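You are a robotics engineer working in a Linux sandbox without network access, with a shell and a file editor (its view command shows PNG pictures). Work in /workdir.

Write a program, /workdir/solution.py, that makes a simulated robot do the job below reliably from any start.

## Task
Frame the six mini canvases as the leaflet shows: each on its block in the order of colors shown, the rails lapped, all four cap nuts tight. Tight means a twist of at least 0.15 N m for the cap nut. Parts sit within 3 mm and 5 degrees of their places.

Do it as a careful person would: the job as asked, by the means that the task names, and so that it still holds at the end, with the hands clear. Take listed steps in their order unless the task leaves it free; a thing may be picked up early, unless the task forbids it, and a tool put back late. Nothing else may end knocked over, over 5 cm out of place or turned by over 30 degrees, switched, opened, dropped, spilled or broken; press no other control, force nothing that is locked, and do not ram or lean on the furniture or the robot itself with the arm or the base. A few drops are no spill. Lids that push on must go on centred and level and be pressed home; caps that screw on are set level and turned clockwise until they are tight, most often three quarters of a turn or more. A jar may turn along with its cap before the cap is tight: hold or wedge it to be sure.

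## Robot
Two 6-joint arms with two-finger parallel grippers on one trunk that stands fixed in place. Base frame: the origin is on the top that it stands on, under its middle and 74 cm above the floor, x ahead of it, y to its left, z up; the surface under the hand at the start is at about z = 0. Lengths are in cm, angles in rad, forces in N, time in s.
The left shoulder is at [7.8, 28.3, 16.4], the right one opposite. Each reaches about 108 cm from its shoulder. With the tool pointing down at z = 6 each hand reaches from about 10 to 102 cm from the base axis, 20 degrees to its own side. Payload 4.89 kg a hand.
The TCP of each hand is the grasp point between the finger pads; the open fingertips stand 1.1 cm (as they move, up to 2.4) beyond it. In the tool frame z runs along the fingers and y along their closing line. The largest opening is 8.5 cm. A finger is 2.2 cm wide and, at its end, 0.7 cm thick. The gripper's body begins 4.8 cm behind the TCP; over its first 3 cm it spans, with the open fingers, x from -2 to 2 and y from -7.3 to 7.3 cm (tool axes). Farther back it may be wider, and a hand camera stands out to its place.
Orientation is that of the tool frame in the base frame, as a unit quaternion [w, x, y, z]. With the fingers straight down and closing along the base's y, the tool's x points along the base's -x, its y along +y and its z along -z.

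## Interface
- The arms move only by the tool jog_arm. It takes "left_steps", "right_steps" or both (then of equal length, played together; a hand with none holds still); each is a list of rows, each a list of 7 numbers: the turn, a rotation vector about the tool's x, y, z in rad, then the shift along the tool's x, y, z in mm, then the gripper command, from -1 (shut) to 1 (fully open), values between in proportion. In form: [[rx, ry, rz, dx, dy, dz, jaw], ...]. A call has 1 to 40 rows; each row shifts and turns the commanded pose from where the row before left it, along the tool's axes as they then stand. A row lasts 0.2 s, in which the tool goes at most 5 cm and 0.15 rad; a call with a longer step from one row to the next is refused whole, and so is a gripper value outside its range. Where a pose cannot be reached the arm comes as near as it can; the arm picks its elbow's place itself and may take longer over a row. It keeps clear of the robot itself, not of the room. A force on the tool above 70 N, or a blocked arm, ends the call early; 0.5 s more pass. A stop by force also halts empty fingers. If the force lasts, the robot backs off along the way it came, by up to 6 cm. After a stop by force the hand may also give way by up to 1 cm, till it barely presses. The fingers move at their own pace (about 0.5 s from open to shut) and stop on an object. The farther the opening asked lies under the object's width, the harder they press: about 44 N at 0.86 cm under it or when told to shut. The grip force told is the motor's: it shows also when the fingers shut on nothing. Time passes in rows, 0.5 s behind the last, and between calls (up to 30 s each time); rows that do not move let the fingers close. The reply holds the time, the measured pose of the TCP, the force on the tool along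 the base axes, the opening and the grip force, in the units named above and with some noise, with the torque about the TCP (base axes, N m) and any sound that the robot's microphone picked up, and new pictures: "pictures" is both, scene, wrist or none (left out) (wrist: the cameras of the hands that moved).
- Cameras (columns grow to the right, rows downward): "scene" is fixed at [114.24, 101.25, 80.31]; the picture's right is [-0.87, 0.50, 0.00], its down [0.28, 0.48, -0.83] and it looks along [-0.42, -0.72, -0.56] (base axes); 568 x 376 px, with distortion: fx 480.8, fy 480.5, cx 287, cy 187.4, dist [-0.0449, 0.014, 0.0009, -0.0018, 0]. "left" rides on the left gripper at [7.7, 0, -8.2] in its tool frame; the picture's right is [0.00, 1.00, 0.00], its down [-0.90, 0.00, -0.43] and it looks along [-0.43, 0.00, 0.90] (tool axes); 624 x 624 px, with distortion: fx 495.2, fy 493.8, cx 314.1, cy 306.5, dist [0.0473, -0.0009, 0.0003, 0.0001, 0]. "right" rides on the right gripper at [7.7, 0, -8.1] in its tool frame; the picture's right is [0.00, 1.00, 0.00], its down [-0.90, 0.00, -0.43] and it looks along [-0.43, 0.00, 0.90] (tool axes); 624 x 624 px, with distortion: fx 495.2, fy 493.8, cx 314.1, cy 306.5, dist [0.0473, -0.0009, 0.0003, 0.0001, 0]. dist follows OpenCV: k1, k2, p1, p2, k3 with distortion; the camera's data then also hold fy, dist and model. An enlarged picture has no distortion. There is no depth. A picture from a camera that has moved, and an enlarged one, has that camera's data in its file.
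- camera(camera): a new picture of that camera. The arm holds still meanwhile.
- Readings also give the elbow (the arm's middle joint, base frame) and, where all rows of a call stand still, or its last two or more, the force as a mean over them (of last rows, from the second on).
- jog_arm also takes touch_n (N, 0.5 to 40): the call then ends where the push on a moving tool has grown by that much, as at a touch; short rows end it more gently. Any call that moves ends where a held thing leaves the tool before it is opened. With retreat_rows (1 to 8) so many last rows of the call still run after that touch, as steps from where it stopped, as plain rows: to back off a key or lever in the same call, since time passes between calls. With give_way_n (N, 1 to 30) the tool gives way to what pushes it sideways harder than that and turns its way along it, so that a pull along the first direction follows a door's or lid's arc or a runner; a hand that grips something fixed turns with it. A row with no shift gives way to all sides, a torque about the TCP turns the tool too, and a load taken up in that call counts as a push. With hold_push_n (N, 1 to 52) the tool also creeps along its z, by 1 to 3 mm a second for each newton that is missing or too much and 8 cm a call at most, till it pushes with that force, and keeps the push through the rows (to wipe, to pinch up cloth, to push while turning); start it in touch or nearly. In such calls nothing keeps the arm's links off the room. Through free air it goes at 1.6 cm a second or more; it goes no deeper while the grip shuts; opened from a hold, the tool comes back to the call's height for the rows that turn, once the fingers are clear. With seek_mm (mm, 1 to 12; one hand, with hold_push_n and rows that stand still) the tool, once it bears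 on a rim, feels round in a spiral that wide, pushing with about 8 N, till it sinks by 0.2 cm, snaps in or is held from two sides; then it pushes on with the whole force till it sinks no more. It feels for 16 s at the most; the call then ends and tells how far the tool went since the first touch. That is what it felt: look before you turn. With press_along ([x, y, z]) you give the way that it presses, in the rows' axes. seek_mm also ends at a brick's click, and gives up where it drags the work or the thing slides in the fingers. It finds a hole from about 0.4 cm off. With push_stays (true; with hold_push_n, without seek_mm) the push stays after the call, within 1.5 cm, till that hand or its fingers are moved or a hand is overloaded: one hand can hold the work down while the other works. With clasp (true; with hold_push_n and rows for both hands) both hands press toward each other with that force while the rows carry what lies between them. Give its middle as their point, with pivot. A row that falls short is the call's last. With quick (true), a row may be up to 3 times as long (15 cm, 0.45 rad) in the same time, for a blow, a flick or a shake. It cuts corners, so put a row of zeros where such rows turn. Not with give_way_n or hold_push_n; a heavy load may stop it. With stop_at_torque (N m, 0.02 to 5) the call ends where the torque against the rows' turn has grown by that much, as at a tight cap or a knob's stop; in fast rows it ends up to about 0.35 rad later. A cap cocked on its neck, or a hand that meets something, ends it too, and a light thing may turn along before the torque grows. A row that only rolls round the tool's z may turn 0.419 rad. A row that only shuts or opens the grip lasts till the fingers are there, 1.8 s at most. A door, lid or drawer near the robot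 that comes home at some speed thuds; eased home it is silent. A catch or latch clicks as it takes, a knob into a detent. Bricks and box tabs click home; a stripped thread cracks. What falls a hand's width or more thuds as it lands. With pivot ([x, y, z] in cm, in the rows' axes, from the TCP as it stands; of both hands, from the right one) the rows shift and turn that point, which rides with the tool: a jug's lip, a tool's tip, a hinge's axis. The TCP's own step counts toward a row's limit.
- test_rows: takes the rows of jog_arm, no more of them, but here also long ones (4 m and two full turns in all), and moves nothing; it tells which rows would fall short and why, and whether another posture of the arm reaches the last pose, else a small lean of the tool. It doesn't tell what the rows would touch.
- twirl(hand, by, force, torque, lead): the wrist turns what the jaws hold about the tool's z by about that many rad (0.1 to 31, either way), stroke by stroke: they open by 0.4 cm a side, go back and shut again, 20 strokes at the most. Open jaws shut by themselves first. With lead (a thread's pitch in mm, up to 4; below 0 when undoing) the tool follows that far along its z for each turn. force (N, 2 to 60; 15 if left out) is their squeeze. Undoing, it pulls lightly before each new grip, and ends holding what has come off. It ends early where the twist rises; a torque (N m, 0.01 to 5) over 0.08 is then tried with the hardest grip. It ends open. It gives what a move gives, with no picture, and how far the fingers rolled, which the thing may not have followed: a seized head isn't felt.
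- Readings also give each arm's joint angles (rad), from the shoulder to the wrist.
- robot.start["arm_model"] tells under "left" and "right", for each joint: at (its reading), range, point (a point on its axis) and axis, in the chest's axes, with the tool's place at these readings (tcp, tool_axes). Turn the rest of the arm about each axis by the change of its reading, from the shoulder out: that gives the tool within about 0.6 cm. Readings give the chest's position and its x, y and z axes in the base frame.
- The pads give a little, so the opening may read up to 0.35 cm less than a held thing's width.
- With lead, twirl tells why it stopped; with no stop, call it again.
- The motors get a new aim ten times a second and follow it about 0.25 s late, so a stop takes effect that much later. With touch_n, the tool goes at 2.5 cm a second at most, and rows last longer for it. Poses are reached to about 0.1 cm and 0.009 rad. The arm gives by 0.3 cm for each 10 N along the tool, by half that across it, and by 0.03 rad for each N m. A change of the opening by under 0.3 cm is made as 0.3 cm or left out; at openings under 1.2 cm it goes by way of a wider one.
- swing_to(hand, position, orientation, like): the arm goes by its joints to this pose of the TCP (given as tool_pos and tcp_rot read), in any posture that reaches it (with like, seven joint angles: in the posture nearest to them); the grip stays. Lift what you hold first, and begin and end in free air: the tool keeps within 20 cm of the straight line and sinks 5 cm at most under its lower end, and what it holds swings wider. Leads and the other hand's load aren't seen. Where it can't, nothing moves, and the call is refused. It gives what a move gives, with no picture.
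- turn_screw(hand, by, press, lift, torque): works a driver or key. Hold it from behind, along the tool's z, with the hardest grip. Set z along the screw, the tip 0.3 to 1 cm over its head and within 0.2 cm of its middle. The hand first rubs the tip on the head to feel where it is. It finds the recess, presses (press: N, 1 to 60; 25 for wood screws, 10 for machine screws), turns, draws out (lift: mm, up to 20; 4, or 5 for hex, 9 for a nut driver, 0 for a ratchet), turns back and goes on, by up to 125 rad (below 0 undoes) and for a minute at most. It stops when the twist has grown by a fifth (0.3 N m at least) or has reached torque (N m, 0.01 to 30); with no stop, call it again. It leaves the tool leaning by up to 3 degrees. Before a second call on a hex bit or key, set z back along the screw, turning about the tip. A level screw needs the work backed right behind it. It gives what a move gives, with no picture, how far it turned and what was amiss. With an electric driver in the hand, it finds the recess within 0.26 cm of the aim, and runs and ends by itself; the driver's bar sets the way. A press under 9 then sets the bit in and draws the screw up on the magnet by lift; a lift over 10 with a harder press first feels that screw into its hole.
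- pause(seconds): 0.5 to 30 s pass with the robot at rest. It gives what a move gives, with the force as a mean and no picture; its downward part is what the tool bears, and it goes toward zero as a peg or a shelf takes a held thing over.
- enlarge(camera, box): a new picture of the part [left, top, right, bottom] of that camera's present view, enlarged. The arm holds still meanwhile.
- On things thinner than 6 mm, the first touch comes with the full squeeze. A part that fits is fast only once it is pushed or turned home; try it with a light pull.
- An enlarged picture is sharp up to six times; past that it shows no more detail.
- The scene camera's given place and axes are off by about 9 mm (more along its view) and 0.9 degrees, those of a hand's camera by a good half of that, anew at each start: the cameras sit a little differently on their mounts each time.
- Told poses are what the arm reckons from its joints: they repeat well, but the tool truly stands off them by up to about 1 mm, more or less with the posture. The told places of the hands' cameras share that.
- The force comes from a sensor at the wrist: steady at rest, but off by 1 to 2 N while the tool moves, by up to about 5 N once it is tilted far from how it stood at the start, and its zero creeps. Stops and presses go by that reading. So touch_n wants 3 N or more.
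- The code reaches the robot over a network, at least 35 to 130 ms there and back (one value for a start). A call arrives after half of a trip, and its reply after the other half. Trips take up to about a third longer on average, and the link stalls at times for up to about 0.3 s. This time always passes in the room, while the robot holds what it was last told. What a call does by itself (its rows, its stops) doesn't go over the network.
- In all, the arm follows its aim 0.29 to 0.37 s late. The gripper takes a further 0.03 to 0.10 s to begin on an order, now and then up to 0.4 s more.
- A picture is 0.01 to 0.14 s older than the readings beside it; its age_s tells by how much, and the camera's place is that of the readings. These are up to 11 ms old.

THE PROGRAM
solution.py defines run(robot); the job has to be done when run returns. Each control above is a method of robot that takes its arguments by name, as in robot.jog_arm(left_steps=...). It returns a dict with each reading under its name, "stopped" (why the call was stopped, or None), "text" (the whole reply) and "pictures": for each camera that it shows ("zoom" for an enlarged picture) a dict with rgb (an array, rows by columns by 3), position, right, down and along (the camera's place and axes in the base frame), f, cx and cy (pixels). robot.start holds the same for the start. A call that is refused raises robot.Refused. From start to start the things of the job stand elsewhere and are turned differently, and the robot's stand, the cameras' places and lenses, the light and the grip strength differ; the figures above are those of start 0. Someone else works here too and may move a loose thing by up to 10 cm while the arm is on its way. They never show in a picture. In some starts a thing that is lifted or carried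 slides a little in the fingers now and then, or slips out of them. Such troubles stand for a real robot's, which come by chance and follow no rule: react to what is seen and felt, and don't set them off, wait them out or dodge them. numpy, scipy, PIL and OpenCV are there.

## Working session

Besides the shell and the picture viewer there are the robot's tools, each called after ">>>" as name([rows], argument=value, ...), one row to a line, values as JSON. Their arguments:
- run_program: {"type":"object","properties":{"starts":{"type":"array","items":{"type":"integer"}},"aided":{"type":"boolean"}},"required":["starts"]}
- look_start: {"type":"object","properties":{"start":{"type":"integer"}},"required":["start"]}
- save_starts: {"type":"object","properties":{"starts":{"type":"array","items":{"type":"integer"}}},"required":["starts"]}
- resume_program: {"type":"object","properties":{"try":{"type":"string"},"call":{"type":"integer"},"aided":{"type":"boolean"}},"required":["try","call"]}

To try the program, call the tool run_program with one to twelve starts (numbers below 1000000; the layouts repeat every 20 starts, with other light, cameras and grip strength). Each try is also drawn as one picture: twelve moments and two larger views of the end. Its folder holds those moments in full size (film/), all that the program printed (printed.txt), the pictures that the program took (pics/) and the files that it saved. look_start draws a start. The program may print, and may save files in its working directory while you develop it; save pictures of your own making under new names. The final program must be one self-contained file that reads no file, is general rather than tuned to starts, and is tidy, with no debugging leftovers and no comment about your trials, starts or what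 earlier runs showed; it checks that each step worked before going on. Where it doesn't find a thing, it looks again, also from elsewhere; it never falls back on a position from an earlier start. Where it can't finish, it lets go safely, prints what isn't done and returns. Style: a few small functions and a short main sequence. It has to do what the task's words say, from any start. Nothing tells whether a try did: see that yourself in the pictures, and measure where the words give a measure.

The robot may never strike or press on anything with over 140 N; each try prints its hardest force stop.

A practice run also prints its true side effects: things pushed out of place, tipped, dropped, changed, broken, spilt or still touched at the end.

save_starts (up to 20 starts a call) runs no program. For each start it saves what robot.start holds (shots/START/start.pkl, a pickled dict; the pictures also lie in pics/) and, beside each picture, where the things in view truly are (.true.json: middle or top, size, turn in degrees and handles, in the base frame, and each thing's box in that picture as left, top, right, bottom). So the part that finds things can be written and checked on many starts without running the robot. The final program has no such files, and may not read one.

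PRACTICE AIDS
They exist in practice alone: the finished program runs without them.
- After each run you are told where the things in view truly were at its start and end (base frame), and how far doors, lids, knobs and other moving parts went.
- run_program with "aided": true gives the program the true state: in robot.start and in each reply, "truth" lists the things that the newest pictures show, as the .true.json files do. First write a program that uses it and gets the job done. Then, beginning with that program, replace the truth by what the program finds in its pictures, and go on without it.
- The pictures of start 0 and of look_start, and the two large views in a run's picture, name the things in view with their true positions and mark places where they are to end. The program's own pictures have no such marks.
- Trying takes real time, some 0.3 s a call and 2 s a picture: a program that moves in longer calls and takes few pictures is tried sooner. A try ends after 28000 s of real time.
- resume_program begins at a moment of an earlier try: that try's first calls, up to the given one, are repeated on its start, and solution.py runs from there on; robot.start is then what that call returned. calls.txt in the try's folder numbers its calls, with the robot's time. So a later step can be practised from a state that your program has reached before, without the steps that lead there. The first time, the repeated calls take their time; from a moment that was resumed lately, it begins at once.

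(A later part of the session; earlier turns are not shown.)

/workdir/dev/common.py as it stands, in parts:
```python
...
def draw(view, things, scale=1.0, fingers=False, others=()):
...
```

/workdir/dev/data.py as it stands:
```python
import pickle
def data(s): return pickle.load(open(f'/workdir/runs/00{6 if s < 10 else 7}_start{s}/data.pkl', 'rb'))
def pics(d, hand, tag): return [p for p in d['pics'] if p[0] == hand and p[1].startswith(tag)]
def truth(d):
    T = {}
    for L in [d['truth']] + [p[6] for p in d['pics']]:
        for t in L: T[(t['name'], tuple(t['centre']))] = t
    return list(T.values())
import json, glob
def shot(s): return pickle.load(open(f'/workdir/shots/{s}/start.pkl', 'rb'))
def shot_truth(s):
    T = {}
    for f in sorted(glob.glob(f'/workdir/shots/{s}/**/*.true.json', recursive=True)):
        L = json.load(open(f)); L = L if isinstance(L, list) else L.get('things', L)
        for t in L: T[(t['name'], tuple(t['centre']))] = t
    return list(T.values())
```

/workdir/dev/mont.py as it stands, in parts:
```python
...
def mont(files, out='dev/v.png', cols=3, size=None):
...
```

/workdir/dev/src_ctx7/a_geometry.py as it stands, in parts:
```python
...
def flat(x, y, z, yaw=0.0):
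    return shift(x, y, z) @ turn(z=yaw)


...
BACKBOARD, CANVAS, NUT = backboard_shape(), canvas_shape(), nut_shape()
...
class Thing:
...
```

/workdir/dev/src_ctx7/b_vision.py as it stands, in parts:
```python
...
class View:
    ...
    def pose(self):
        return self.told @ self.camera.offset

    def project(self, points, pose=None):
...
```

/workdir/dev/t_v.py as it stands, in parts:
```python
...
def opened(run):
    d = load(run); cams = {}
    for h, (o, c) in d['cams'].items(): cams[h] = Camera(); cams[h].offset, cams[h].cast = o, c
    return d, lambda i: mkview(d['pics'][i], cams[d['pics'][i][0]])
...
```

>>> run_program(starts=[26,23,33])

```text
start 26: the program ran to its end; ended at 1995 s after 803 calls; force stops 0; side effects: none; picture: runs/030_start26/film.png
truly, at the start (base frame, cm): frame backboard middle [52.7, 5.9, 2.2], turned -158.0 degrees; long rail middle [54.4, -33.4, 1.9], turned 179.0 degrees; short rail middle [53.0, -25.3, 1.9], turned -2.0 degrees; long rail middle [54.6, -21.8, 1.9], turned 179.0 degrees; short rail middle [55.7, -16.0, 1.9], turned 179.0 degrees; purple mini canvas middle [44.5, 36.0, 1.5], turned 90.0 degrees; pink mini canvas middle [57.5, 43.3, 1.5], turned -91.0 degrees; orange mini canvas middle [46.0, 29.4, 1.5], turned -97.0 degrees; yellow mini canvas middle [58.8, 28.0, 1.5], turned 14.0 degrees; teal mini canvas middle [44.9, 45.4, 1.5], turned -134.0 degrees; blue mini canvas middle [55.5, 36.0, 1.5], turned 90.0 degrees; cap nut middle [64.5, 27.3, 1.6], turned 90.0 degrees; cap nut middle [66.8, 32.6, 1.6], turned 161.0 degrees; cap nut middle [52.7, 28.5, 1.6], turned 29.0 degrees; cap nut middle [66.5, 43.1, 1.6], turned -117.0 degrees; parts board middle [52.5, 36.0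, 0.5], turned 90.0 degrees
truly, at the end (base frame, cm): frame backboard middle [52.5, 6.0, 2.2], turned -159.0 degrees; long rail middle [48.8, 15.6, 2.4], turned 21.0 degrees; short rail middle [40.8, 1.4, 2.4], turned 111.0 degrees; long rail middle [56.3, -3.5, 2.4], turned -159.0 degrees; short rail middle [64.4, 10.5, 2.4], turned 111.0 degrees; purple mini canvas middle [44.5, 7.4, 2.6], turned 22.0 degrees; pink mini canvas middle [51.0, 10.0, 2.6], turned -158.0 degrees; orange mini canvas middle [57.5, 12.4, 2.6], turned -158.0 degrees; yellow mini canvas middle [47.6, -0.5, 2.6], turned 21.0 degrees; teal mini canvas middle [54.0, 2.1, 2.6], turned -159.0 degrees; blue mini canvas middle [60.6, 4.7, 2.6], turned 21.0 degrees; cap nut middle [44.5, -8.1, 4.1], turned 25.0 degrees; cap nut middle [68.0, 1.1, 4.1], turned 102.0 degrees; cap nut middle [60.5, 20.1, 4.1], turned 85.0 degrees; cap nut middle [37.1, 10.9, 4.1], turned -166.0 degrees; paint-stained t-shirt middle [29.0, -48.5, 5.4], its own corners (two of the hem, then the upper outer ends) [[26.9, -57.9, 0.2], [27.3, -54.2, 0.1], [36.8, -58.4, 2.1], [30.6, -58.0, 0.2]], the middle of its top edge [28.9, -43.6, 9.9], 12% lying open
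At the canvas on block 3: the fingers missed the canvas.

start 23: the program ran to its end; ended at 2093 s after 985 calls; force stops 0; side effects: none; picture: runs/030_start23/film.png
truly, at the start (base frame, cm): frame backboard middle [47.6, 3.5, 2.2], turned 90.0 degrees; long rail middle [48.8, -39.4, 1.9], turned -9.0 degrees; short rail middle [54.1, -32.3, 1.9], turned 177.0 degrees; long rail middle [53.5, -26.5, 1.9], turned 177.0 degrees; short rail middle [54.8, -15.1, 1.1], turned -5.0 degrees; purple mini canvas middle [44.5, 31.0, 1.5], turned 90.0 degrees; pink mini canvas middle [55.5, 39.5, 1.5], turned 90.0 degrees; orange mini canvas middle [46.4, 23.4, 1.5], turned 90.0 degrees; yellow mini canvas middle [55.5, 22.5, 1.5], turned 90.0 degrees; teal mini canvas middle [44.5, 39.5, 1.5], turned 90.0 degrees; blue mini canvas middle [55.5, 31.0, 1.5], turned 90.0 degrees; cap nut middle [64.5, 22.3, 1.6], turned 90.0 degrees; cap nut middle [70.0, 21.9, 1.0], turned -93.0 degrees; cap nut middle [66.4, 36.4, 1.6], turned 143.0 degrees; cap nut middle [63.6, 26.2, 1.6], turned 68.0 degrees; parts board middle [52.5, 31.0, 0.5], turned 90.0 degrees
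truly, at the end (base frame, cm): frame backboard middle [47.4, 3.6, 2.2], turned 90.0 degrees; long rail middle [37.1, 3.7, 2.4], turned -90.0 degrees; short rail middle [47.5, 16.2, 2.5], turned 180.0 degrees; long rail middle [57.7, 3.5, 2.4], turned -90.0 degrees; short rail middle [47.4, -9.0, 2.4], turned -1.0 degrees; purple mini canvas middle [43.2, -3.4, 2.6], turned 90.0 degrees; pink mini canvas middle [43.2, 3.6, 2.6], turned 89.0 degrees; orange mini canvas middle [43.2, 10.6, 2.6], turned 90.0 degrees; yellow mini canvas middle [51.5, -3.5, 2.6], turned 90.0 degrees; teal mini canvas middle [51.6, 3.6, 2.6], turned 90.0 degrees; blue mini canvas middle [44.6, 31.0, 1.5], turned 90.0 degrees; cap nut middle [57.5, -9.1, 4.1], turned 33.0 degrees; cap nut middle [37.1, -9.0, 4.1], turned 140.0 degrees; cap nut middle [57.6, 16.1, 4.1], turned -3.0 degrees; cap nut middle [55.3, 14.3, 2.4], turned -4.0 degrees; paint-stained t-shirt middle [29.0, -53.5, 5.4], its own corners (two of the hem, then the upper outer ends) [[26.9, -62.9, 0.2], [27.3, -59.2, 0.1], [36.8, -63.4, 2.1], [30.6, -63.0, 0.2]], the middle of its top edge [28.9, -48.6, 9.9], 12% lying open
At the cap nut 3: the fingers missed the cap nut.
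At the cap nut 4: the fingers find no hold on the cap nut.
At the cap nut 4: the fingers find no hold on the cap nut.
At the cap nut 4: the fingers find no hold on the cap nut.
At the cap nut 4: the fingers find no hold on the cap nut.
At the cap nut 4: the fingers find no hold on the cap nut.
At the cap nut 4: the fingers find no hold on the cap nut.
At the cap nut 4: the fingers find no hold on the cap nut.
At the cap nut 4: the fingers find no hold on the cap nut.
Could not assemble: the cap nut 4 could not be put in.
Not done: canvas on block 4, cap nut 4.

start 33: the program ran to its end; ended at 2575 s after 1150 calls; force stops 0; side effects: none; picture: runs/030_start33/film.png
truly, at the start (base frame, cm): frame backboard middle [55.2, 5.2, 2.2], turned 92.0 degrees; long rail middle [51.8, -34.9, 1.9], turned 1.0 degrees; short rail middle [59.0, -26.4, 1.9], turned 180.0 degrees; long rail middle [58.0, -20.6, 1.9], turned 180.0 degrees; short rail middle [59.0, -14.8, 1.9], turned 180.0 degrees; purple mini canvas middle [49.6, 37.6, 1.5], turned 85.0 degrees; pink mini canvas middle [60.5, 44.5, 1.5], turned 90.0 degrees; orange mini canvas middle [49.8, 28.5, 1.5], turned -174.0 degrees; yellow mini canvas middle [59.5, 24.9, 1.5], turned 178.0 degrees; teal mini canvas middle [50.4, 46.3, 1.5], turned 15.0 degrees; blue mini canvas middle [60.5, 36.0, 1.5], turned 90.0 degrees; cap nut middle [66.9, 26.8, 1.6], turned -11.0 degrees; cap nut middle [69.0, 46.8, 1.6], turned -10.0 degrees; cap nut middle [72.8, 26.9, 1.6], turned -1.0 degrees; cap nut middle [69.7, 38.7, 1.6], turned 171.0 degrees; parts board middle [58.0, -23.5, 0.5], turned 90.0 degrees
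truly, at the end (base frame, cm): frame backboard middle [54.9, 5.1, 2.2], turned 92.0 degrees; long rail middle [44.7, 4.8, 2.4], turned 92.0 degrees; short rail middle [54.6, 17.8, 2.4], turned -178.0 degrees; long rail middle [65.2, 5.5, 2.4], turned -88.0 degrees; short rail middle [55.5, -7.5, 2.4], turned -179.0 degrees; purple mini canvas middle [51.0, -2.1, 2.6], turned 93.0 degrees; pink mini canvas middle [50.8, 5.0, 2.6], turned 91.0 degrees; orange mini canvas middle [50.5, 11.9, 2.6], turned 92.0 degrees; yellow mini canvas middle [59.4, -1.8, 2.6], turned 92.0 degrees; teal mini canvas middle [59.2, 5.2, 2.6], turned -87.0 degrees; blue mini canvas middle [59.0, 12.3, 2.6], turned 92.0 degrees; cap nut middle [64.7, 18.0, 4.1], turned -25.0 degrees; cap nut middle [45.2, -7.9, 4.1], turned -99.0 degrees; cap nut middle [44.3, 17.3, 4.1], turned 58.0 degrees; cap nut middle [65.6, -7.2, 4.1], turned 103.0 degrees; paint-stained t-shirt middle [34.0, -48.5, 5.4], its own corners (two of the hem, then the upper outer ends) [[31.9, -57.9, 0.2], [32.3, -54.2, 0.1], [41.8, -58.4, 2.1], [35.6, -58.0, 0.2]], the middle of its top edge [33.9, -43.6, 9.9], 12% lying open
At the cap nut 1: the arm stopped in row 6 (left hand): the held thing left the tool; the commanded pose is now the measured one.
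At the cap nut 1: the arm stopped in row 4 (left hand): the held thing left the tool; the commanded pose is now the measured one.
At the cap nut 2: the arm stopped in row 4 (right hand): the held thing left the tool; the commanded pose is now the measured one.
At the cap nut 3: the cap nut is not where it was.
At the cap nut 3: the cap nut is not where it was.
At the cap nut 3: the cap nut is not where it was.
```

```bash
cd /workdir && ls runs/030_start23 runs/030_start23/film | head -40 && grep -n -E "DROP|!!!|install|rearrange|best_move|set_down|survey" runs/030_start23/log.txt | tail -70 | cut -c1-260
```

```text
runs/030_start23:
calls.txt
data.pkl
film
film.png
log.txt
pics
printed.txt
solution.py

runs/030_start23/film:
00_0s.png
01_37s.png
02_125s.png
03_174s.png
04_271s.png
05_380s.png
06_589s.png
07_931s.png
08_1184s.png
09_1445s.png
10_1833s.png
11_2093s.png
378:    best_move () = (<grip left c1.7 o3.2 <cap nut [64.73 -0.99 0.62 | 180.00 z 0.000 0.000 -1.00] 0.94> hold [0.78 0.45 -2.18 | 30.00 z -0.331 -0.191 0.92]> [44.55 31.07 2.06 | -123.17 z -0.927 0.003 -0.37])
385:    1127s > set_down ()
389:  best_move () = None
390:  1139s > rearrange ()
391:    best_move () = None
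392:    best_move () = (<grip left c0.4 o3.2 <cap nut [44.55 31.07 1.91 | -0.19 z -1.000 0.003 -0.00] 0.94> hold [-2.03 0.00 0.00 | -0.00 z 1.000 -0.000 -0.00]> [44.55 31.07 2.05 | 179.81 z -0.707 0.002 0.71])
395:  best_move () = None
396:  1145s > rearrange ()
397:    best_move () = None
398:    best_move () = (<grip left c0.4 o3.2 <cap nut [45.23 30.94 1.86 | -179.93 z -1.000 -0.001 0.00] 0.92> hold [-2.03 0.00 0.00 | -0.00 z 1.000 -0.000 -0.00]> [44.55 31.07 2.05 | 179.81 z -0.707 0.002 0.71])
405:    1158s > set_down ()
409:  best_move () = (<grip left c0.4 o3.2 <cap nut [44.55 31.07 1.56 | 0.00 z 0.000 0.000 1.00] 0.92> hold [-0.00 0.00 2.03 | 180.00 z 0.000 0.000 -1.00]> [57.78 16.10 4.10 | -15.46 z 0.000 -0.000 1.00])
412:  best_move () = (<grip left c0.4 o3.2 <cap nut [45.55 31.11 1.53 | 0.00 z 0.000 0.000 1.00] 0.91> hold [-0.00 0.00 2.03 | 180.00 z 0.000 0.000 -1.00]> [57.78 16.10 4.10 | -15.46 z 0.000 -0.000 1.00])
420:DROP at [12.57 -10.09 8.01 | -105.28 z -0.003 -0.003 1.00]
421:!!! At the cap nut 3: dropped.
424:  1192s > survey ()
434:  best_move () = (<grip left c0.5 o3.2 <cap nut [50.05 25.68 1.58 | 0.00 z 0.000 0.000 1.00] 0.94> hold [-0.00 0.00 2.03 | 180.00 z 0.000 0.000 -1.00]> [57.74 16.08 4.10 | -15.55 z 0.000 -0.000 1.00])
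442:!!! At the cap nut 3: the fingers missed the cap nut.
444:  1284s > survey ()
454:  best_move () = (<grip left c0.5 o3.2 <cap nut [47.40 31.19 1.60 | 0.00 z 0.000 0.000 1.00] 0.93> hold [-0.00 0.00 2.03 | 180.00 z 0.000 0.000 -1.00]> [57.73 16.08 4.10 | -15.54 z 0.000 -0.000 1.00])
485:1556s > install (<cap nut 4 [12.60 10.20 4.10 | 0.00 z 0.000 0.000 1.00] 0.00>)
486:  best_move () = None
487:  1556s > rearrange ()
488:    best_move () = None
489:  best_move () = None
490:  1556s > rearrange ()
491:    best_move () = None
492:    best_move () = (<grip left c1.6 o5.5 <canvas [51.67 10.55 2.60 | 179.55 z -0.000 -0.000 1.00] 0.92> hold [0.00 -0.00 1.81 | -0.00 z -0.000 0.000 -1.00]> [44.55 31.07 1.46 | 179.81 z 0.000 0.000 1.00])
499:    1569s > set_down ()
503:  best_move () = None
504:  1580s > rearrange ()
505:    best_move () = None
506:!!! At the cap nut 4: the fingers find no hold on the cap nut.
508:  1580s > survey ()
517:  best_move () = None
518:  1623s > rearrange ()
519:    best_move () = None
520:!!! At the cap nut 4: the fingers find no hold on the cap nut.
522:  1623s > survey ()
531:  best_move () = None
532:  1694s > rearrange ()
533:    best_move () = None
534:!!! At the cap nut 4: the fingers find no hold on the cap nut.
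536:  1694s > survey ()
545:  best_move () = None
546:  1765s > rearrange ()
547:    best_move () = None
548:!!! At the cap nut 4: the fingers find no hold on the cap nut.
550:  1765s > survey ()
559:  best_move () = None
560:  1836s > rearrange ()
561:    best_move () = None
562:!!! At the cap nut 4: the fingers find no hold on the cap nut.
564:  1836s > survey ()
573:  best_move () = None
574:  1907s > rearrange ()
575:    best_move () = None
576:!!! At the cap nut 4: the fingers find no hold on the cap nut.
578:  1907s > survey ()
587:  best_move () = None
588:  1978s > rearrange ()
589:    best_move () = None
590:!!! At the cap nut 4: the fingers find no hold on the cap nut.
592:  1978s > survey ()
601:  best_move () = None
602:  2050s > rearrange ()
603:    best_move () = None
604:!!! At the cap nut 4: the fingers find no hold on the cap nut.
605:!!! Could not assemble: the cap nut 4 could not be put in.
610:!!! Not done: canvas on block 4, cap nut 4.
```

View /workdir/runs/030_start23/film.png

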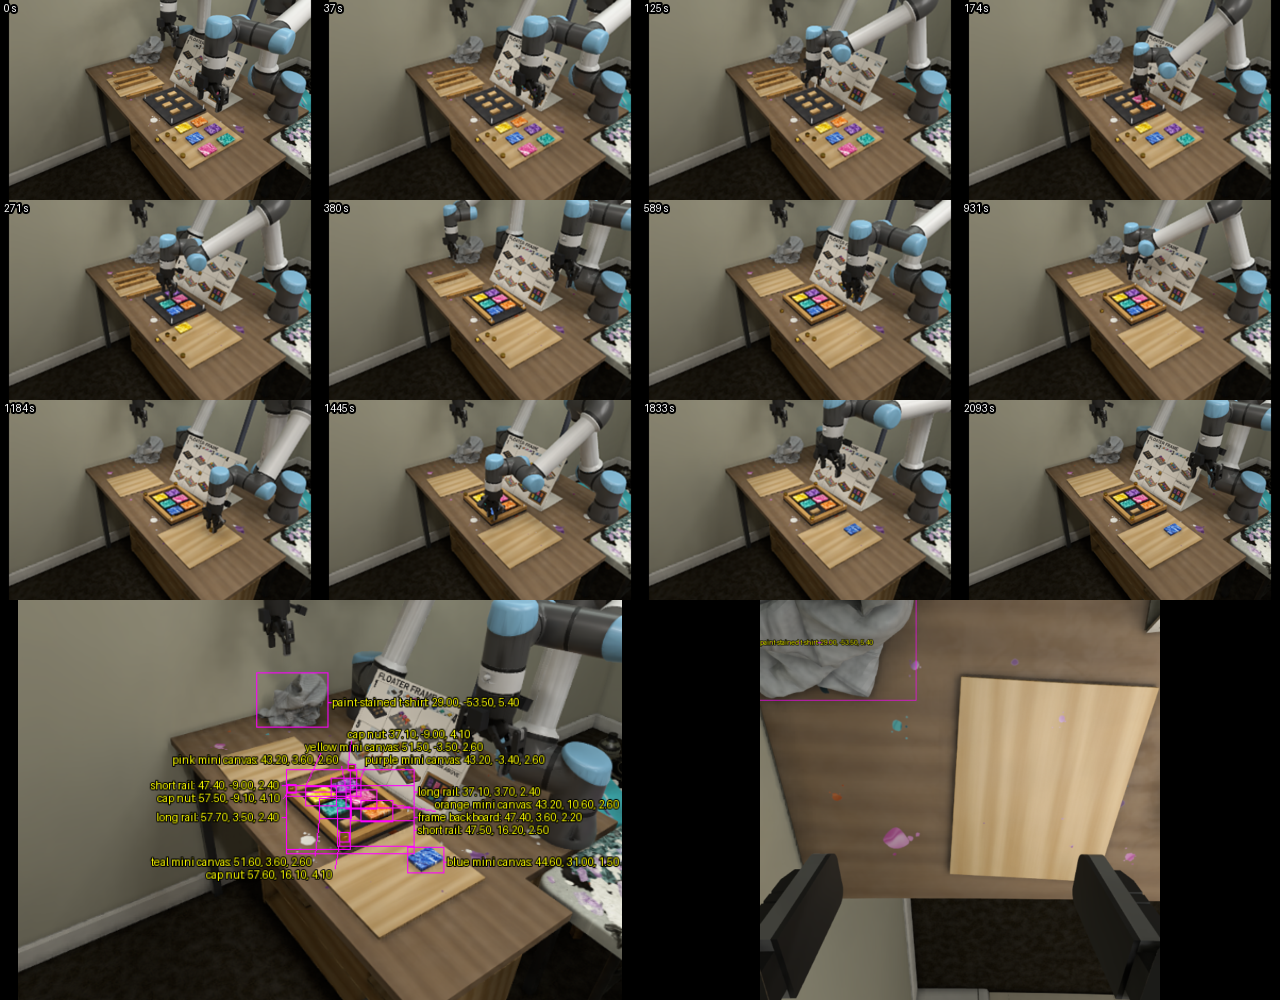

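```bash
cd /workdir && grep -n -E "DROP|!!!|install|STOP.*left the|find_parts|best_move|identify|END" runs/030_start33/log.txt | sed -n '/cap nut 1/,$p' | grep -v "^[0-9]*: *identify () = <canvas" | cut -c1-330 | head -90
```

```text
246:510s > install (<cap nut 1 [-12.60 -10.20 4.10 | 0.00 z 0.000 0.000 1.00] 0.00>)
247:  best_move () = (<grip left c3.3 o3.2 <cap nut [69.02 46.68 1.62 | 0.00 z 0.000 0.000 1.00] 0.94> hold [-0.00 -0.00 2.03 | -165.00 z 0.000 0.000 -1.00]> [65.83 -7.06 4.10 | -42.79 z 0.000 -0.000 1.00])
261:DROP at [-1.12 -11.30 8.25 | -127.30 z 0.004 -0.006 1.00]
262:!!! At the cap nut 1: dropped.
267:    find_parts () = (<cap nut [69.72 38.58 1.60 | 0.00 z 0.000 0.000 1.00] 0.93> <cap nut [66.90 26.66 1.60 | 0.00 z 0.000 0.000 1.00] 0.93> <cap nut [72.72 26.77 1.75 | 0.00 z 0.000 0.000 1.00] 0.93> <cap nut [68.31 16.34 0.84 | 0.00 z 0.000 0.000 1.00] 0.88>)
275:  best_move () = (<grip left c0.6 o3.2 <cap nut [66.90 26.66 1.60 | 0.00 z 0.000 0.000 1.00] 0.93> hold [-0.00 0.00 2.03 | 180.00 z 0.000 0.000 -1.00]> [65.85 -7.09 4.10 | -27.85 z 0.000 0.000 1.00])
283:    STOP left stopped in row 6 (left hand): the held thing left the tool; the commanded pose is now the measured one [-0.9, 0.7, -0.5] [-0.15, -0.13, 0.01]
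284:!!! At the cap nut 1: the arm stopped in row 6 (left hand): the held thing left the tool; the commanded pose is now the measured one.
289:    find_parts () = (<cap nut [69.74 38.57 1.58 | 0.00 z 0.000 0.000 1.00] 0.94> <cap nut [72.74 26.78 1.75 | 0.00 z 0.000 0.000 1.00] 0.94> <cap nut [68.33 16.32 0.81 | 0.00 z 0.000 0.000 1.00] 0.90> <cap nut [67.69 12.64 0.80 | 0.00 z 0.000 0.000 1.00] 0.88>)
297:  best_move () = (<grip left c0.7 o3.2 <cap nut [69.74 38.57 1.58 | 0.00 z 0.000 0.000 1.00] 0.94> hold [-0.00 -0.00 2.03 | -165.00 z 0.000 0.000 -1.00]> [65.85 -7.09 4.10 | -42.87 z 0.000 0.000 1.00])
304:    STOP left stopped in row 4 (left hand): the held thing left the tool; the commanded pose is now the measured one [-0.7, 0.3, 0.1] [-0.07, -0.06, 0.0]
305:!!! At the cap nut 1: the arm stopped in row 4 (left hand): the held thing left the tool; the commanded pose is now the measured one.
310:    find_parts () = (<cap nut [69.14 36.91 1.67 | 0.00 z 0.000 0.000 1.00] 0.94> <cap nut [30.86 14.98 2.56 | 94.01 z -0.069 0.985 0.16] 0.85> <cap nut [72.72 26.77 1.74 | 0.00 z 0.000 0.000 1.00] 0.94> <cap nut [67.68 12.64 0.79 | 0.00 z 0.000 0.000 1.00] 0.88>)
318:  best_move () = (<grip left c0.7 o3.2 <cap nut [69.14 36.91 1.67 | 0.00 z 0.000 0.000 1.00] 0.94> hold [-0.00 -0.00 2.03 | -165.00 z 0.000 0.000 -1.00]> [65.85 -7.10 4.10 | -42.85 z 0.000 -0.000 1.00])
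341:    STOP left the twist at the wrist rose to the torque asked for [-0.4, 0.3, -0.3] [-0.08, -0.05, 0.01]
349:1034s > install (<cap nut 2 [-12.60 10.20 4.10 | 0.00 z 0.000 0.000 1.00] 0.00>)
350:  best_move () = (<grip left c0.7 o3.2 <cap nut [72.72 26.77 1.74 | 0.00 z 0.000 0.000 1.00] 0.94> hold [-0.00 0.00 2.03 | 180.00 z 0.000 0.000 -1.00]> [45.36 -7.91 4.10 | -43.04 z 0.000 0.000 1.00])
358:DROP at [-9.76 7.89 7.99 | -131.22 z -0.004 0.005 1.00]
359:!!! At the cap nut 2: dropped.
364:    find_parts () = (<cap nut [68.31 16.35 0.81 | 0.00 z 0.000 0.000 1.00] 0.90> <cap nut [67.67 12.65 0.81 | 0.00 z 0.000 0.000 1.00] 0.90> <cap nut [30.55 14.88 1.80 | 91.79 z -0.031 0.982 0.19] 0.83>)
373:    find_parts () = (<canvas [51.39 5.02 3.33 | 178.22 z 0.336 0.004 0.94] 0.78> <cap nut [68.31 16.32 0.81 | 0.00 z 0.000 0.000 1.00] 0.90> <cap nut [67.68 12.63 0.80 | 0.00 z 0.000 0.000 1.00] 0.86> <cap nut [54.94 3.57 3.38 | 0.23 z 0.352 0.001 0.94] 0.89>)
379:  best_move () = (<grip right c2.0 o3.2 <cap nut [54.94 3.57 3.38 | 0.23 z 0.352 0.001 0.94] 0.89> hold [-0.58 -0.16 2.03 | -165.00 z 0.000 0.000 -1.00]> [45.40 -7.87 4.10 | 1.89 z 0.000 0.000 1.00])
386:    STOP right stopped in row 4 (right hand): the held thing left the tool; the commanded pose is now the measured one [0.0, 0.6, -0.3] [-0.03, 0.01, 0.03]
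387:!!! At the cap nut 2: the arm stopped in row 4 (right hand): the held thing left the tool; the commanded pose is now the measured one.
392:    find_parts () = (<canvas [51.01 4.92 2.73 | -178.66 z 0.000 0.000 1.00] 0.90> <cap nut [67.68 12.64 0.78 | 0.00 z 0.000 0.000 1.00] 0.87> <cap nut [68.30 16.32 0.80 | 0.00 z 0.000 0.000 1.00] 0.90> <cap nut [55.53 1.09 2.47 | -60.74 z -0.489 0.872 -0.00] 0.87>)
396:  best_move () = (<grip left c2.8 o2.6 <cap nut [68.30 16.32 0.80 | 0.00 z 0.000 0.000 1.00] 0.90> hold [0.58 0.16 2.03 | -165.00 z 0.000 0.000 -1.00]> [45.40 -7.87 4.10 | -43.10 z 0.000 0.000 1.00])
419:    STOP left the twist at the wrist rose to the torque asked for [-0.3, 0.7, 0.1] [-0.14, -0.04, 0.0]
427:1490s > install (<canvas on block 2 [0.00 4.20 2.57 | 90.00 z 0.000 0.000 1.00] 0.00>)
428:1490s > install (<cap nut 3 [12.60 -10.20 4.10 | 0.00 z 0.000 0.000 1.00] 0.00>)
429:  best_move () = (<grip left c1.8 o3.2 <cap nut [67.68 12.64 0.78 | 0.00 z 0.000 0.000 1.00] 0.87> hold [0.60 0.00 2.03 | 180.00 z 0.000 0.000 -1.00]> [64.99 17.87 4.10 | 1.52 z 0.000 -0.000 1.00])
432:  identify () = <cap nut [67.71 12.60 0.68 | 0.00 z 0.000 0.000 1.00] 0.67>
433:!!! At the cap nut 3: the cap nut is not where it was.
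437:    find_parts () = (<cap nut [67.68 12.64 0.83 | 0.00 z 0.000 0.000 1.00] 0.90> <cap nut [55.37 1.07 2.47 | 118.02 z -0.470 0.883 0.00] 0.87>)
442:  best_move () = (<grip right c3.5 o3.2 <cap nut [67.68 12.64 0.83 | 0.00 z 0.000 0.000 1.00] 0.90> hold [0.60 0.00 2.03 | 180.00 z 0.000 0.000 -1.00]> [64.87 17.97 4.10 | 31.72 z -0.000 -0.000 1.00])
445:  identify () = <cap nut [67.66 12.69 0.78 | 0.00 z 0.000 0.000 1.00] 0.74>
446:!!! At the cap nut 3: the cap nut is not where it was.
450:    find_parts () = (<cap nut [67.68 12.65 0.82 | 0.00 z 0.000 0.000 1.00] 0.88> <cap nut [55.37 1.10 2.48 | -59.23 z -0.512 0.859 -0.00] 0.85>)
455:  best_move () = (<grip left c5.5 o2.6 <cap nut [67.68 12.65 0.82 | 0.00 z 0.000 0.000 1.00] 0.88> hold [0.52 0.30 2.03 | -150.00 z 0.000 0.000 -1.00]> [64.87 17.98 4.10 | -28.26 z -0.000 0.000 1.00])
458:  identify () = <cap nut [67.69 12.61 0.74 | 0.00 z 0.000 0.000 1.00] 0.72>
459:!!! At the cap nut 3: the cap nut is not where it was.
463:    find_parts () = (<cap nut [67.68 12.64 0.78 | 0.00 z 0.000 0.000 1.00] 0.90> <cap nut [55.37 1.09 2.46 | -61.07 z -0.484 0.875 -0.00] 0.87>)
468:  best_move () = (<grip right c7.3 o2.6 <cap nut [67.68 12.64 0.78 | 0.00 z 0.000 0.000 1.00] 0.90> hold [0.52 0.30 2.03 | -150.00 z 0.000 0.000 -1.00]> [64.88 17.97 4.10 | 1.70 z 0.000 0.000 1.00])
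476:DROP at [12.60 -10.18 8.10 | -89.67 z -0.002 0.001 1.00]
477:!!! At the cap nut 3: dropped.
482:    find_parts () = (<cap nut [67.79 12.77 0.80 | 0.00 z 0.000 0.000 1.00] 0.88> <cap nut [55.39 1.08 2.42 | -61.21 z -0.482 0.876 -0.00] 0.87>)
487:  best_move () = (<grip left c5.5 o2.6 <cap nut [67.79 12.77 0.80 | 0.00 z 0.000 0.000 1.00] 0.88> hold [0.52 -0.30 2.03 | 150.00 z 0.000 -0.000 -1.00]> [64.87 17.97 4.10 | 16.72 z -0.000 0.000 1.00])
490:  identify () = <cap nut [67.81 12.72 0.72 | 0.00 z 0.000 0.000 1.00] 0.76>
511:    STOP left the twist at the wrist rose to the torque asked for [-0.8, 1.0, -0.2] [-0.17, -0.1, 0.01]
519:2076s > install (<cap nut 4 [12.60 10.20 4.10 | 0.00 z 0.000 0.000 1.00] 0.00>)
520:  best_move () = None
522:    best_move () = None
523:  best_move () = None
525:    best_move () = None
526:    best_move () = (<grip left c1.8 o5.5 <canvas [59.35 -1.85 2.71 | -177.94 z 0.000 -0.000 1.00] 0.93> hold [0.00 -0.00 1.81 | -0.00 z -0.000 0.000 -1.00]> [49.60 37.48 1.52 | 174.92 z 0.000 0.000 1.00])
537:  best_move () = None
539:    best_move () = None
540:  best_move () = None
542:    best_move () = None
543:    best_move () = (<grip left c1.8 o5.5 <canvas [50.97 -2.06 2.66 | -178.35 z 0.000 -0.000 1.00] 0.92> hold [0.00 -0.00 1.81 | -0.00 z -0.000 0.000 -1.00]> [60.56 35.90 1.40 | -179.55 z 0.000 0.000 1.00])
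554:  best_move () = None
556:    best_move () = (<grip left c5.8 o2.6 <cap nut [55.39 1.08 2.42 | -61.21 z -0.482 0.876 -0.00] 0.87> hold [-1.82 0.00 -1.41 | 180.00 z 0.924 -0.000 0.38]> [49.80 28.38 1.95 | -23.61 z -0.916 0.400 -0.00])
567:  best_move () = None
569:    best_move () = (<grip left c0.9 o3.2 <cap nut [49.80 28.38 1.95 | 156.39 z -0.916 0.400 0.00] 0.87> hold [-1.87 0.00 0.78 | -0.00 z 0.924 -0.000 -0.38]> [49.80 28.38 2.01 | 156.39 z -0.512 0.224 0.83])
572:    identify () = <cap nut [49.76 28.25 1.83 | 156.33 z 0.916 -0.401 -0.00] 0.92>
573:  best_move () = None
575:    best_move () = (<grip left c0.8 o3.2 <cap nut [49.76 28.25 1.83 | 156.33 z 0.916 -0.401 -0.00] 0.92> hold [-1.87 0.00 0.78 | 180.00 z 0.924 0.000 -0.38]> [60.50 44.36 2.03 | 0.18 z 0.559 0.002 0.83])
586:  best_move () = (<grip left c0.6 o3.2 <cap nut [60.50 44.36 1.61 | 0.00 z 0.000 0.000 1.00] 0.92> hold [-0.00 -0.00 2.03 | -165.00 z 0.000 0.000 -1.00]> [44.37 17.33 4.10 | -28.28 z 0.000 -0.000 1.00])
589:  best_move () = (<grip left c0.6 o3.2 <cap nut [59.85 44.28 1.68 | 0.00 z 0.000 0.000 1.00] 0.90> hold [-0.00 -0.00 2.03 | -165.00 z 0.000 0.000 -1.00]> [44.37 17.33 4.10 | -28.28 z 0.000 -0.000 1.00])
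612:    STOP left the twist at the wrist rose to the torque asked for [-0.7, 0.3, 0.1] [-0.08, -0.06, 0.03]
620:2377s > install (<canvas on block 3 [-7.00 4.20 2.57 | 90.00 z 0.000 0.000 1.00] 0.00>)
621:  best_move () = (<grip left c0.6 o6.1 <canvas [60.56 35.90 1.40 | -179.55 z 0.000 0.000 1.00] 0.92> hold [0.00 -0.00 1.81 | -0.00 z -0.000 0.000 -1.00]> [50.99 -2.22 2.57 | -178.17 z 0.000 -0.000 1.00])
648:2423s > install (<canvas on block 6 [-7.00 -4.20 2.57 | 90.00 z 0.000 0.000 1.00] 0.00>)
649:  best_move () = (<grip left c0.5 o6.1 <canvas [49.60 37.48 1.52 | 174.92 z 0.000 0.000 1.00] 0.93> hold [0.00 -0.00 1.81 | -0.00 z -0.000 0.000 -1.00]> [59.31 -1.88 2.57 | -177.98 z -0.000 -0.000 1.00])
672:  find_parts () = ()
688:END 2575s cpu 1248s views 320 to do 0 board <backboard [54.93 5.03 -0.00 | 92.02 z 0.000 -0.000 1.00] 0.83>
```

```bash
cd /workdir; grep -h "left the tool" runs/02[4-7]*/log.txt | head -30 | cut -c1-200
```

```text
      STOP left stopped in row 9 (left hand): the held thing left the tool; the commanded pose is now the measured one [-2.8, 0.1, 0.6] [0.01, -0.27, 0.03]
!!! At the cap nut 3: the arm stopped in row 9 (left hand): the held thing left the tool; the commanded pose is now the measured one.
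    STOP right stopped in row 4 (right hand): the held thing left the tool; the commanded pose is now the measured one [-0.3, 0.2, -1.2] [-0.03, -0.06, -0.01]
!!! At the long rail 2: the arm stopped in row 4 (right hand): the held thing left the tool; the commanded pose is now the measured one.
    STOP left stopped in row 5 (left hand): the held thing left the tool; the commanded pose is now the measured one [0.6, -1.0, 0.5] [0.15, 0.12, 0.02]
!!! At the cap nut 2: the arm stopped in row 5 (left hand): the held thing left the tool; the commanded pose is now the measured one.
    STOP left stopped in row 7 (left hand): the held thing left the tool; the commanded pose is now the measured one [0.0, -0.3, 0.4] [0.05, 0.0, 0.01]
!!! At the canvas on block 6: the arm stopped in row 7 (left hand): the held thing left the tool; the commanded pose is now the measured one.
    STOP left stopped in row 4 (left hand): the held thing left the tool; the commanded pose is now the measured one [0.6, -0.4, 0.1] [0.02, 0.08, 0.01]
!!! At the canvas on block 3: the arm stopped in row 4 (left hand): the held thing left the tool; the commanded pose is now the measured one.
    STOP left stopped in row 9 (left hand): the held thing left the tool; the commanded pose is now the measured one [0.1, -0.1, -0.4] [0.0, 0.01, 0.01]
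!!! At the canvas on block 3: the arm stopped in row 9 (left hand): the held thing left the tool; the commanded pose is now the measured one.
    STOP right stopped in row 4 (right hand): the held thing left the tool; the commanded pose is now the measured one [0.6, 0.6, 0.5] [-0.08, 0.09, -0.01]
!!! At the short rail 2: the arm stopped in row 4 (right hand): the held thing left the tool; the commanded pose is now the measured one.
      STOP left stopped in row 15 (left hand): the held thing left the tool; the commanded pose is now the measured one [1.5, 1.9, -2.2] [-0.23, 0.01, -0.14]
!!! At the cap nut 3: the arm stopped in row 15 (left hand): the held thing left the tool; the commanded pose is now the measured one.
    STOP left stopped in row 2 (left hand): the held thing left the tool; the commanded pose is now the measured one [0.6, -1.2, 1.0] [0.09, 0.05, 0.04]
!!! At the canvas on block 2: the arm stopped in row 2 (left hand): the held thing left the tool; the commanded pose is now the measured one.
    STOP left stopped in row 4 (left hand): the held thing left the tool; the commanded pose is now the measured one [0.1, -0.6, -0.6] [0.09, -0.01, -0.03]
!!! At the cap nut 3: the arm stopped in row 4 (left hand): the held thing left the tool; the commanded pose is now the measured one.
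```

```bash
cd /workdir && sed -n 428,433p runs/030_start33/log.txt | cut -c1-220; sed -n 442,446p runs/030_start33/log.txt | cut -c1-220; cat dev/t_v.py | head -40; ls dev
```

```text
1490s > install (<cap nut 3 [12.60 -10.20 4.10 | 0.00 z 0.000 0.000 1.00] 0.00>)
  best_move () = (<grip left c1.8 o3.2 <cap nut [67.68 12.64 0.78 | 0.00 z 0.000 0.000 1.00] 0.87> hold [0.60 0.00 2.03 | 180.00 z 0.000 0.000 -1.00]> [64.99 17.87 4.10 | 1.52 z 0.000 -0.000 1.00])
  open 3.20 -> 3.12 F 0.2
  locate (<cap nut [67.68 12.64 0.78 | 0.00 z 0.000 0.000 1.00] 0.87> (v197 v198)) = <cap nut [67.71 12.59 0.68 | 0.00 z 0.000 0.000 1.00] 0.67>
  identify () = <cap nut [67.71 12.60 0.68 | 0.00 z 0.000 0.000 1.00] 0.67>
!!! At the cap nut 3: the cap nut is not where it was.
  best_move () = (<grip right c3.5 o3.2 <cap nut [67.68 12.64 0.83 | 0.00 z 0.000 0.000 1.00] 0.90> hold [0.60 0.00 2.03 | 180.00 z 0.000 0.000 -1.00]> [64.87 17.97 4.10 | 31.72 z -0.000 -0.000 1.00])
  open 3.20 -> 3.23 F 0.1
  locate (<cap nut [67.68 12.64 0.83 | 0.00 z 0.000 0.000 1.00] 0.90> (v215 v216)) = <cap nut [67.66 12.69 0.77 | 0.00 z 0.000 0.000 1.00] 0.74>
  identify () = <cap nut [67.66 12.69 0.78 | 0.00 z 0.000 0.000 1.00] 0.74>
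!!! At the cap nut 3: the cap nut is not where it was.
from common import *
def ps(T): return f'[{T[0,3]:.2f} {T[1,3]:.2f} {T[2,3]:.2f}|{np.degrees(heading(T)):.2f} {T[2,2]:.2f}]'
def opened(run):
    d = load(run); cams = {}
    for h, (o, c) in d['cams'].items(): cams[h] = Camera(); cams[h].offset, cams[h].cast = o, c
    return d, lambda i: mkview(d['pics'][i], cams[d['pics'][i][0]])
if __name__ == '__main__':
    d, V = opened('023_start47'); steps = steps_for([None] * 6)
    last = max(max(f[4]) for f in d['fits']); views = [V(i) for i in range(last + 1, last + 13)]
    b = find_backboard(views, steps[:10], 1.5); print(ps(b.pose), b.score)
    t = Thing('f', frame_shape(steps[:10]), b.pose)
    vs = sorted(views, key=lambda v: -len(visible_edges(v, t.shape, t.pose, [])[0]))
    for v in vs[:6]:
        r = fit(t, [v], (0.1, 0.1, 0.1, 0.002, 0.002, 0.003), tries=0); print(len(visible_edges(v, t.shape, t.pose, [])[0]), ps(r.pose), r.score)
    mont([draw(v, [t], 1.0) for v in vs[:2]], 'v.png', 2)
build.sh
cal.pkl
cal2.pkl
common.py
data.py
devlib.py
drop.py
e1.py
e2.py
e3.py
e4.py
e5.py
full.py
full.sh
leaf.py
lg
lib0.py
meas.py
mont.py
mount0R.npy
r_leaf2.py
scenes0.png
scenes1.png
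scenes2.png
scenes3.png
seed.py
src_ctx6
src_ctx7
sub.py
survey.py
t1.py
t2.py
t3.py
t4.py
t_arm.py
t_arm2.py
t_board.py
t_c.py
t_cal.py
t_col.py
t_col2.py
t_col3.py
t_find.py
t_fit.py
t_hem.py
t_k.py
t_k2.py
t_k3.py
t_leaf.py
t_n.py
t_plan.py
t_plan2.py
t_re.py
t_reach.py
t_rev.py
t_sym.py
t_tr.py
t_v.py
t_v2.py
t_v3.py
tri.py
truth.txt
v.png
vis0.py
```

```bash
cd /workdir/dev && cat common.py | head -50; cat > /tmp/tv.py <<'E'
import sys; sys.path.insert(0,'/workdir/dev')
from t_v import *
d, V = opened('030_start33')
nut = Thing('n', NUT, flat(67.71, 12.6, 0.7))
ims = []
for i in (197, 198, 215, 216):
    v = V(i); im = draw(v, [nut], 2.0); c = (2 * v.project(nut.pose[:3, 3])).astype(int)
    im = np.pad(np.array(im), ((200, 200), (200, 200), (0, 0))); ims.append(im[c[1]:c[1] + 400, c[0]:c[0] + 400])
mont(ims, 'v.png', 4)
E
python3 /tmp/tv.py
```

```text
import sys, glob, time, os
sys.path.insert(0, '/workdir/dev')
from data import *; from mont import mont
exec(compile(''.join(open(f).read() for f in sorted(glob.glob('/workdir/src/[a-y]_*.py'))), 'sol', 'exec'))
np.set_printoptions(precision=3, suppress=True, linewidth=170)
def mkview(p, cam):
    T = shift(*p[2]); T[:3, :3] = p[3]
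    return View(p[5], cam, T, p[4])
def draw(view, things, scale=1.0, fingers=False, others=()):
    im = cv2.resize(np.clip(view.image, 0, 255).astype(np.uint8)[..., ::-1], None, fx=scale, fy=scale, interpolation=cv2.INTER_CUBIC)
    for t in things:
        pts, n, o = visible_edges(view, t.shape, t.pose, boxes_of(others))
        for u, k in zip((view.project(carry(t.pose, pts)) + .5) * scale - .5, o):
            cv2.circle(im, tuple(np.round(u * 16).astype(int).tolist()), 12, (0, 255, 0) if k else (255, 0, 255), -1, cv2.LINE_AA, 4)
        u = view.project(t.pose[:3, 3]) * scale
        if np.abs(u).max() < 3000: cv2.putText(im, f'{t.name} {t.score:.2f}', tuple(u.astype(int).tolist()), 0, .4, (255, 255, 255), 1)
    if fingers:
        for T, h in view.fingers:
            P = carry(T, np.array(list(product((-1, 1), repeat=3))) * (h - .1))
            cv2.polylines(im, [cv2.convexHull((view.project(P) * scale).astype(np.int32))], True, (0, 200, 255), 1)
    return im
def load(run): return pickle.load(open(glob.glob(f'/workdir/runs/{run}*/data.pkl')[0], 'rb'))
def camera_of(t, r):
    c = Camera(); c.offset = nudged(np.eye(4), np.r_[t, r]); return c
def crop(view, things, centre, half, scale, **k):
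    im = draw(view, things, scale, **k); u = (view.project(np.array(centre, float)) * scale).astype(int); h = int(half * scale)
    im = cv2.copyMakeBorder(im, h, h, h, h, cv2.BORDER_CONSTANT)
    u = np.clip(u, 0, im.shape[0] - 2 * h)
    return im[u[1]:u[1] + 2 * h, u[0]:u[0] + 2 * h]
```

View /workdir/dev/v.png

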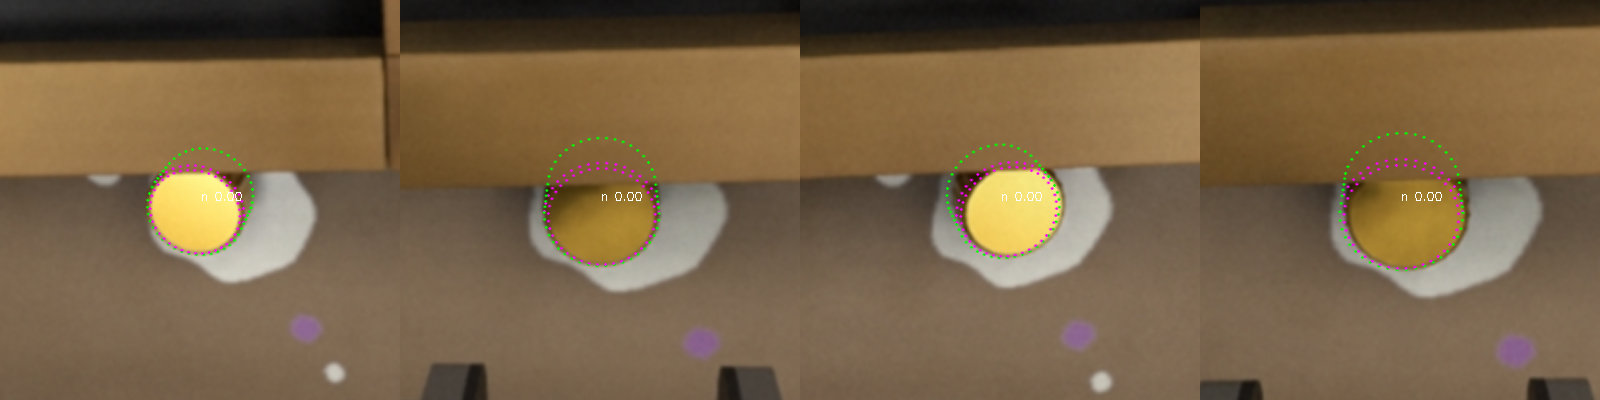

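```bash
cd /workdir && grep -h -B2 "cap nut is not where it was" runs/02[4-9]*/log.txt runs/030*/log.txt | grep -E "locate|identify" | cut -c1-200
```

```text
    locate (<cap nut [56.72 -9.74 4.74 | 2.44 z 0.970 0.041 0.24] 0.77> (v114 v115)) = <cap nut [56.99 -9.51 4.30 | 147.50 z 0.800 -0.510 -0.32] 0.67>
  locate (<cap nut [53.91 1.90 3.75 | 0.00 z 0.000 0.000 1.00] 0.73> (v420 v421)) = <cap nut [54.38 1.98 2.81 | 0.00 z 0.000 0.000 1.00] 0.71>
    locate (<cap nut [33.66 17.49 0.70 | 0.22 z -1.000 -0.004 -0.00] 0.79> (v204 v205)) = <cap nut [34.08 16.65 0.16 | 5.50 z -0.995 -0.096 -0.00] 0.07>
    identify () = <cap nut [34.42 16.02 -0.84 | 39.22 z 0.775 0.632 0.00] 0.07>
    locate (<cap nut [56.45 -1.10 2.77 | 1.52 z -0.987 -0.026 -0.16] 0.72> (v411 v412)) = <cap nut [57.29 -1.56 1.70 | 3.08 z -0.605 -0.033 -0.80] 0.51>
    identify () = <cap nut [57.22 -2.17 1.92 | 6.79 z 0.488 0.058 0.87] 0.62>
    locate (<cap nut [63.11 37.86 1.49 | 94.64 z -0.081 0.997 0.00] 0.65> (v501 v502)) = <cap nut [62.36 38.82 1.24 | 96.85 z -0.119 0.993 0.00] 0.08>
    identify () = <cap nut [61.57 38.75 1.23 | 92.97 z -0.052 0.999 0.00] 0.09>
  locate (<cap nut [67.68 12.64 0.78 | 0.00 z 0.000 0.000 1.00] 0.87> (v197 v198)) = <cap nut [67.71 12.59 0.68 | 0.00 z 0.000 0.000 1.00] 0.67>
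  identify () = <cap nut [67.71 12.60 0.68 | 0.00 z 0.000 0.000 1.00] 0.67>
  locate (<cap nut [67.68 12.64 0.83 | 0.00 z 0.000 0.000 1.00] 0.90> (v215 v216)) = <cap nut [67.66 12.69 0.77 | 0.00 z 0.000 0.000 1.00] 0.74>
  identify () = <cap nut [67.66 12.69 0.78 | 0.00 z 0.000 0.000 1.00] 0.74>
  locate (<cap nut [67.68 12.65 0.82 | 0.00 z 0.000 0.000 1.00] 0.88> (v233 v234)) = <cap nut [67.70 12.61 0.73 | 0.00 z 0.000 0.000 1.00] 0.73>
  identify () = <cap nut [67.69 12.61 0.74 | 0.00 z 0.000 0.000 1.00] 0.72>
```

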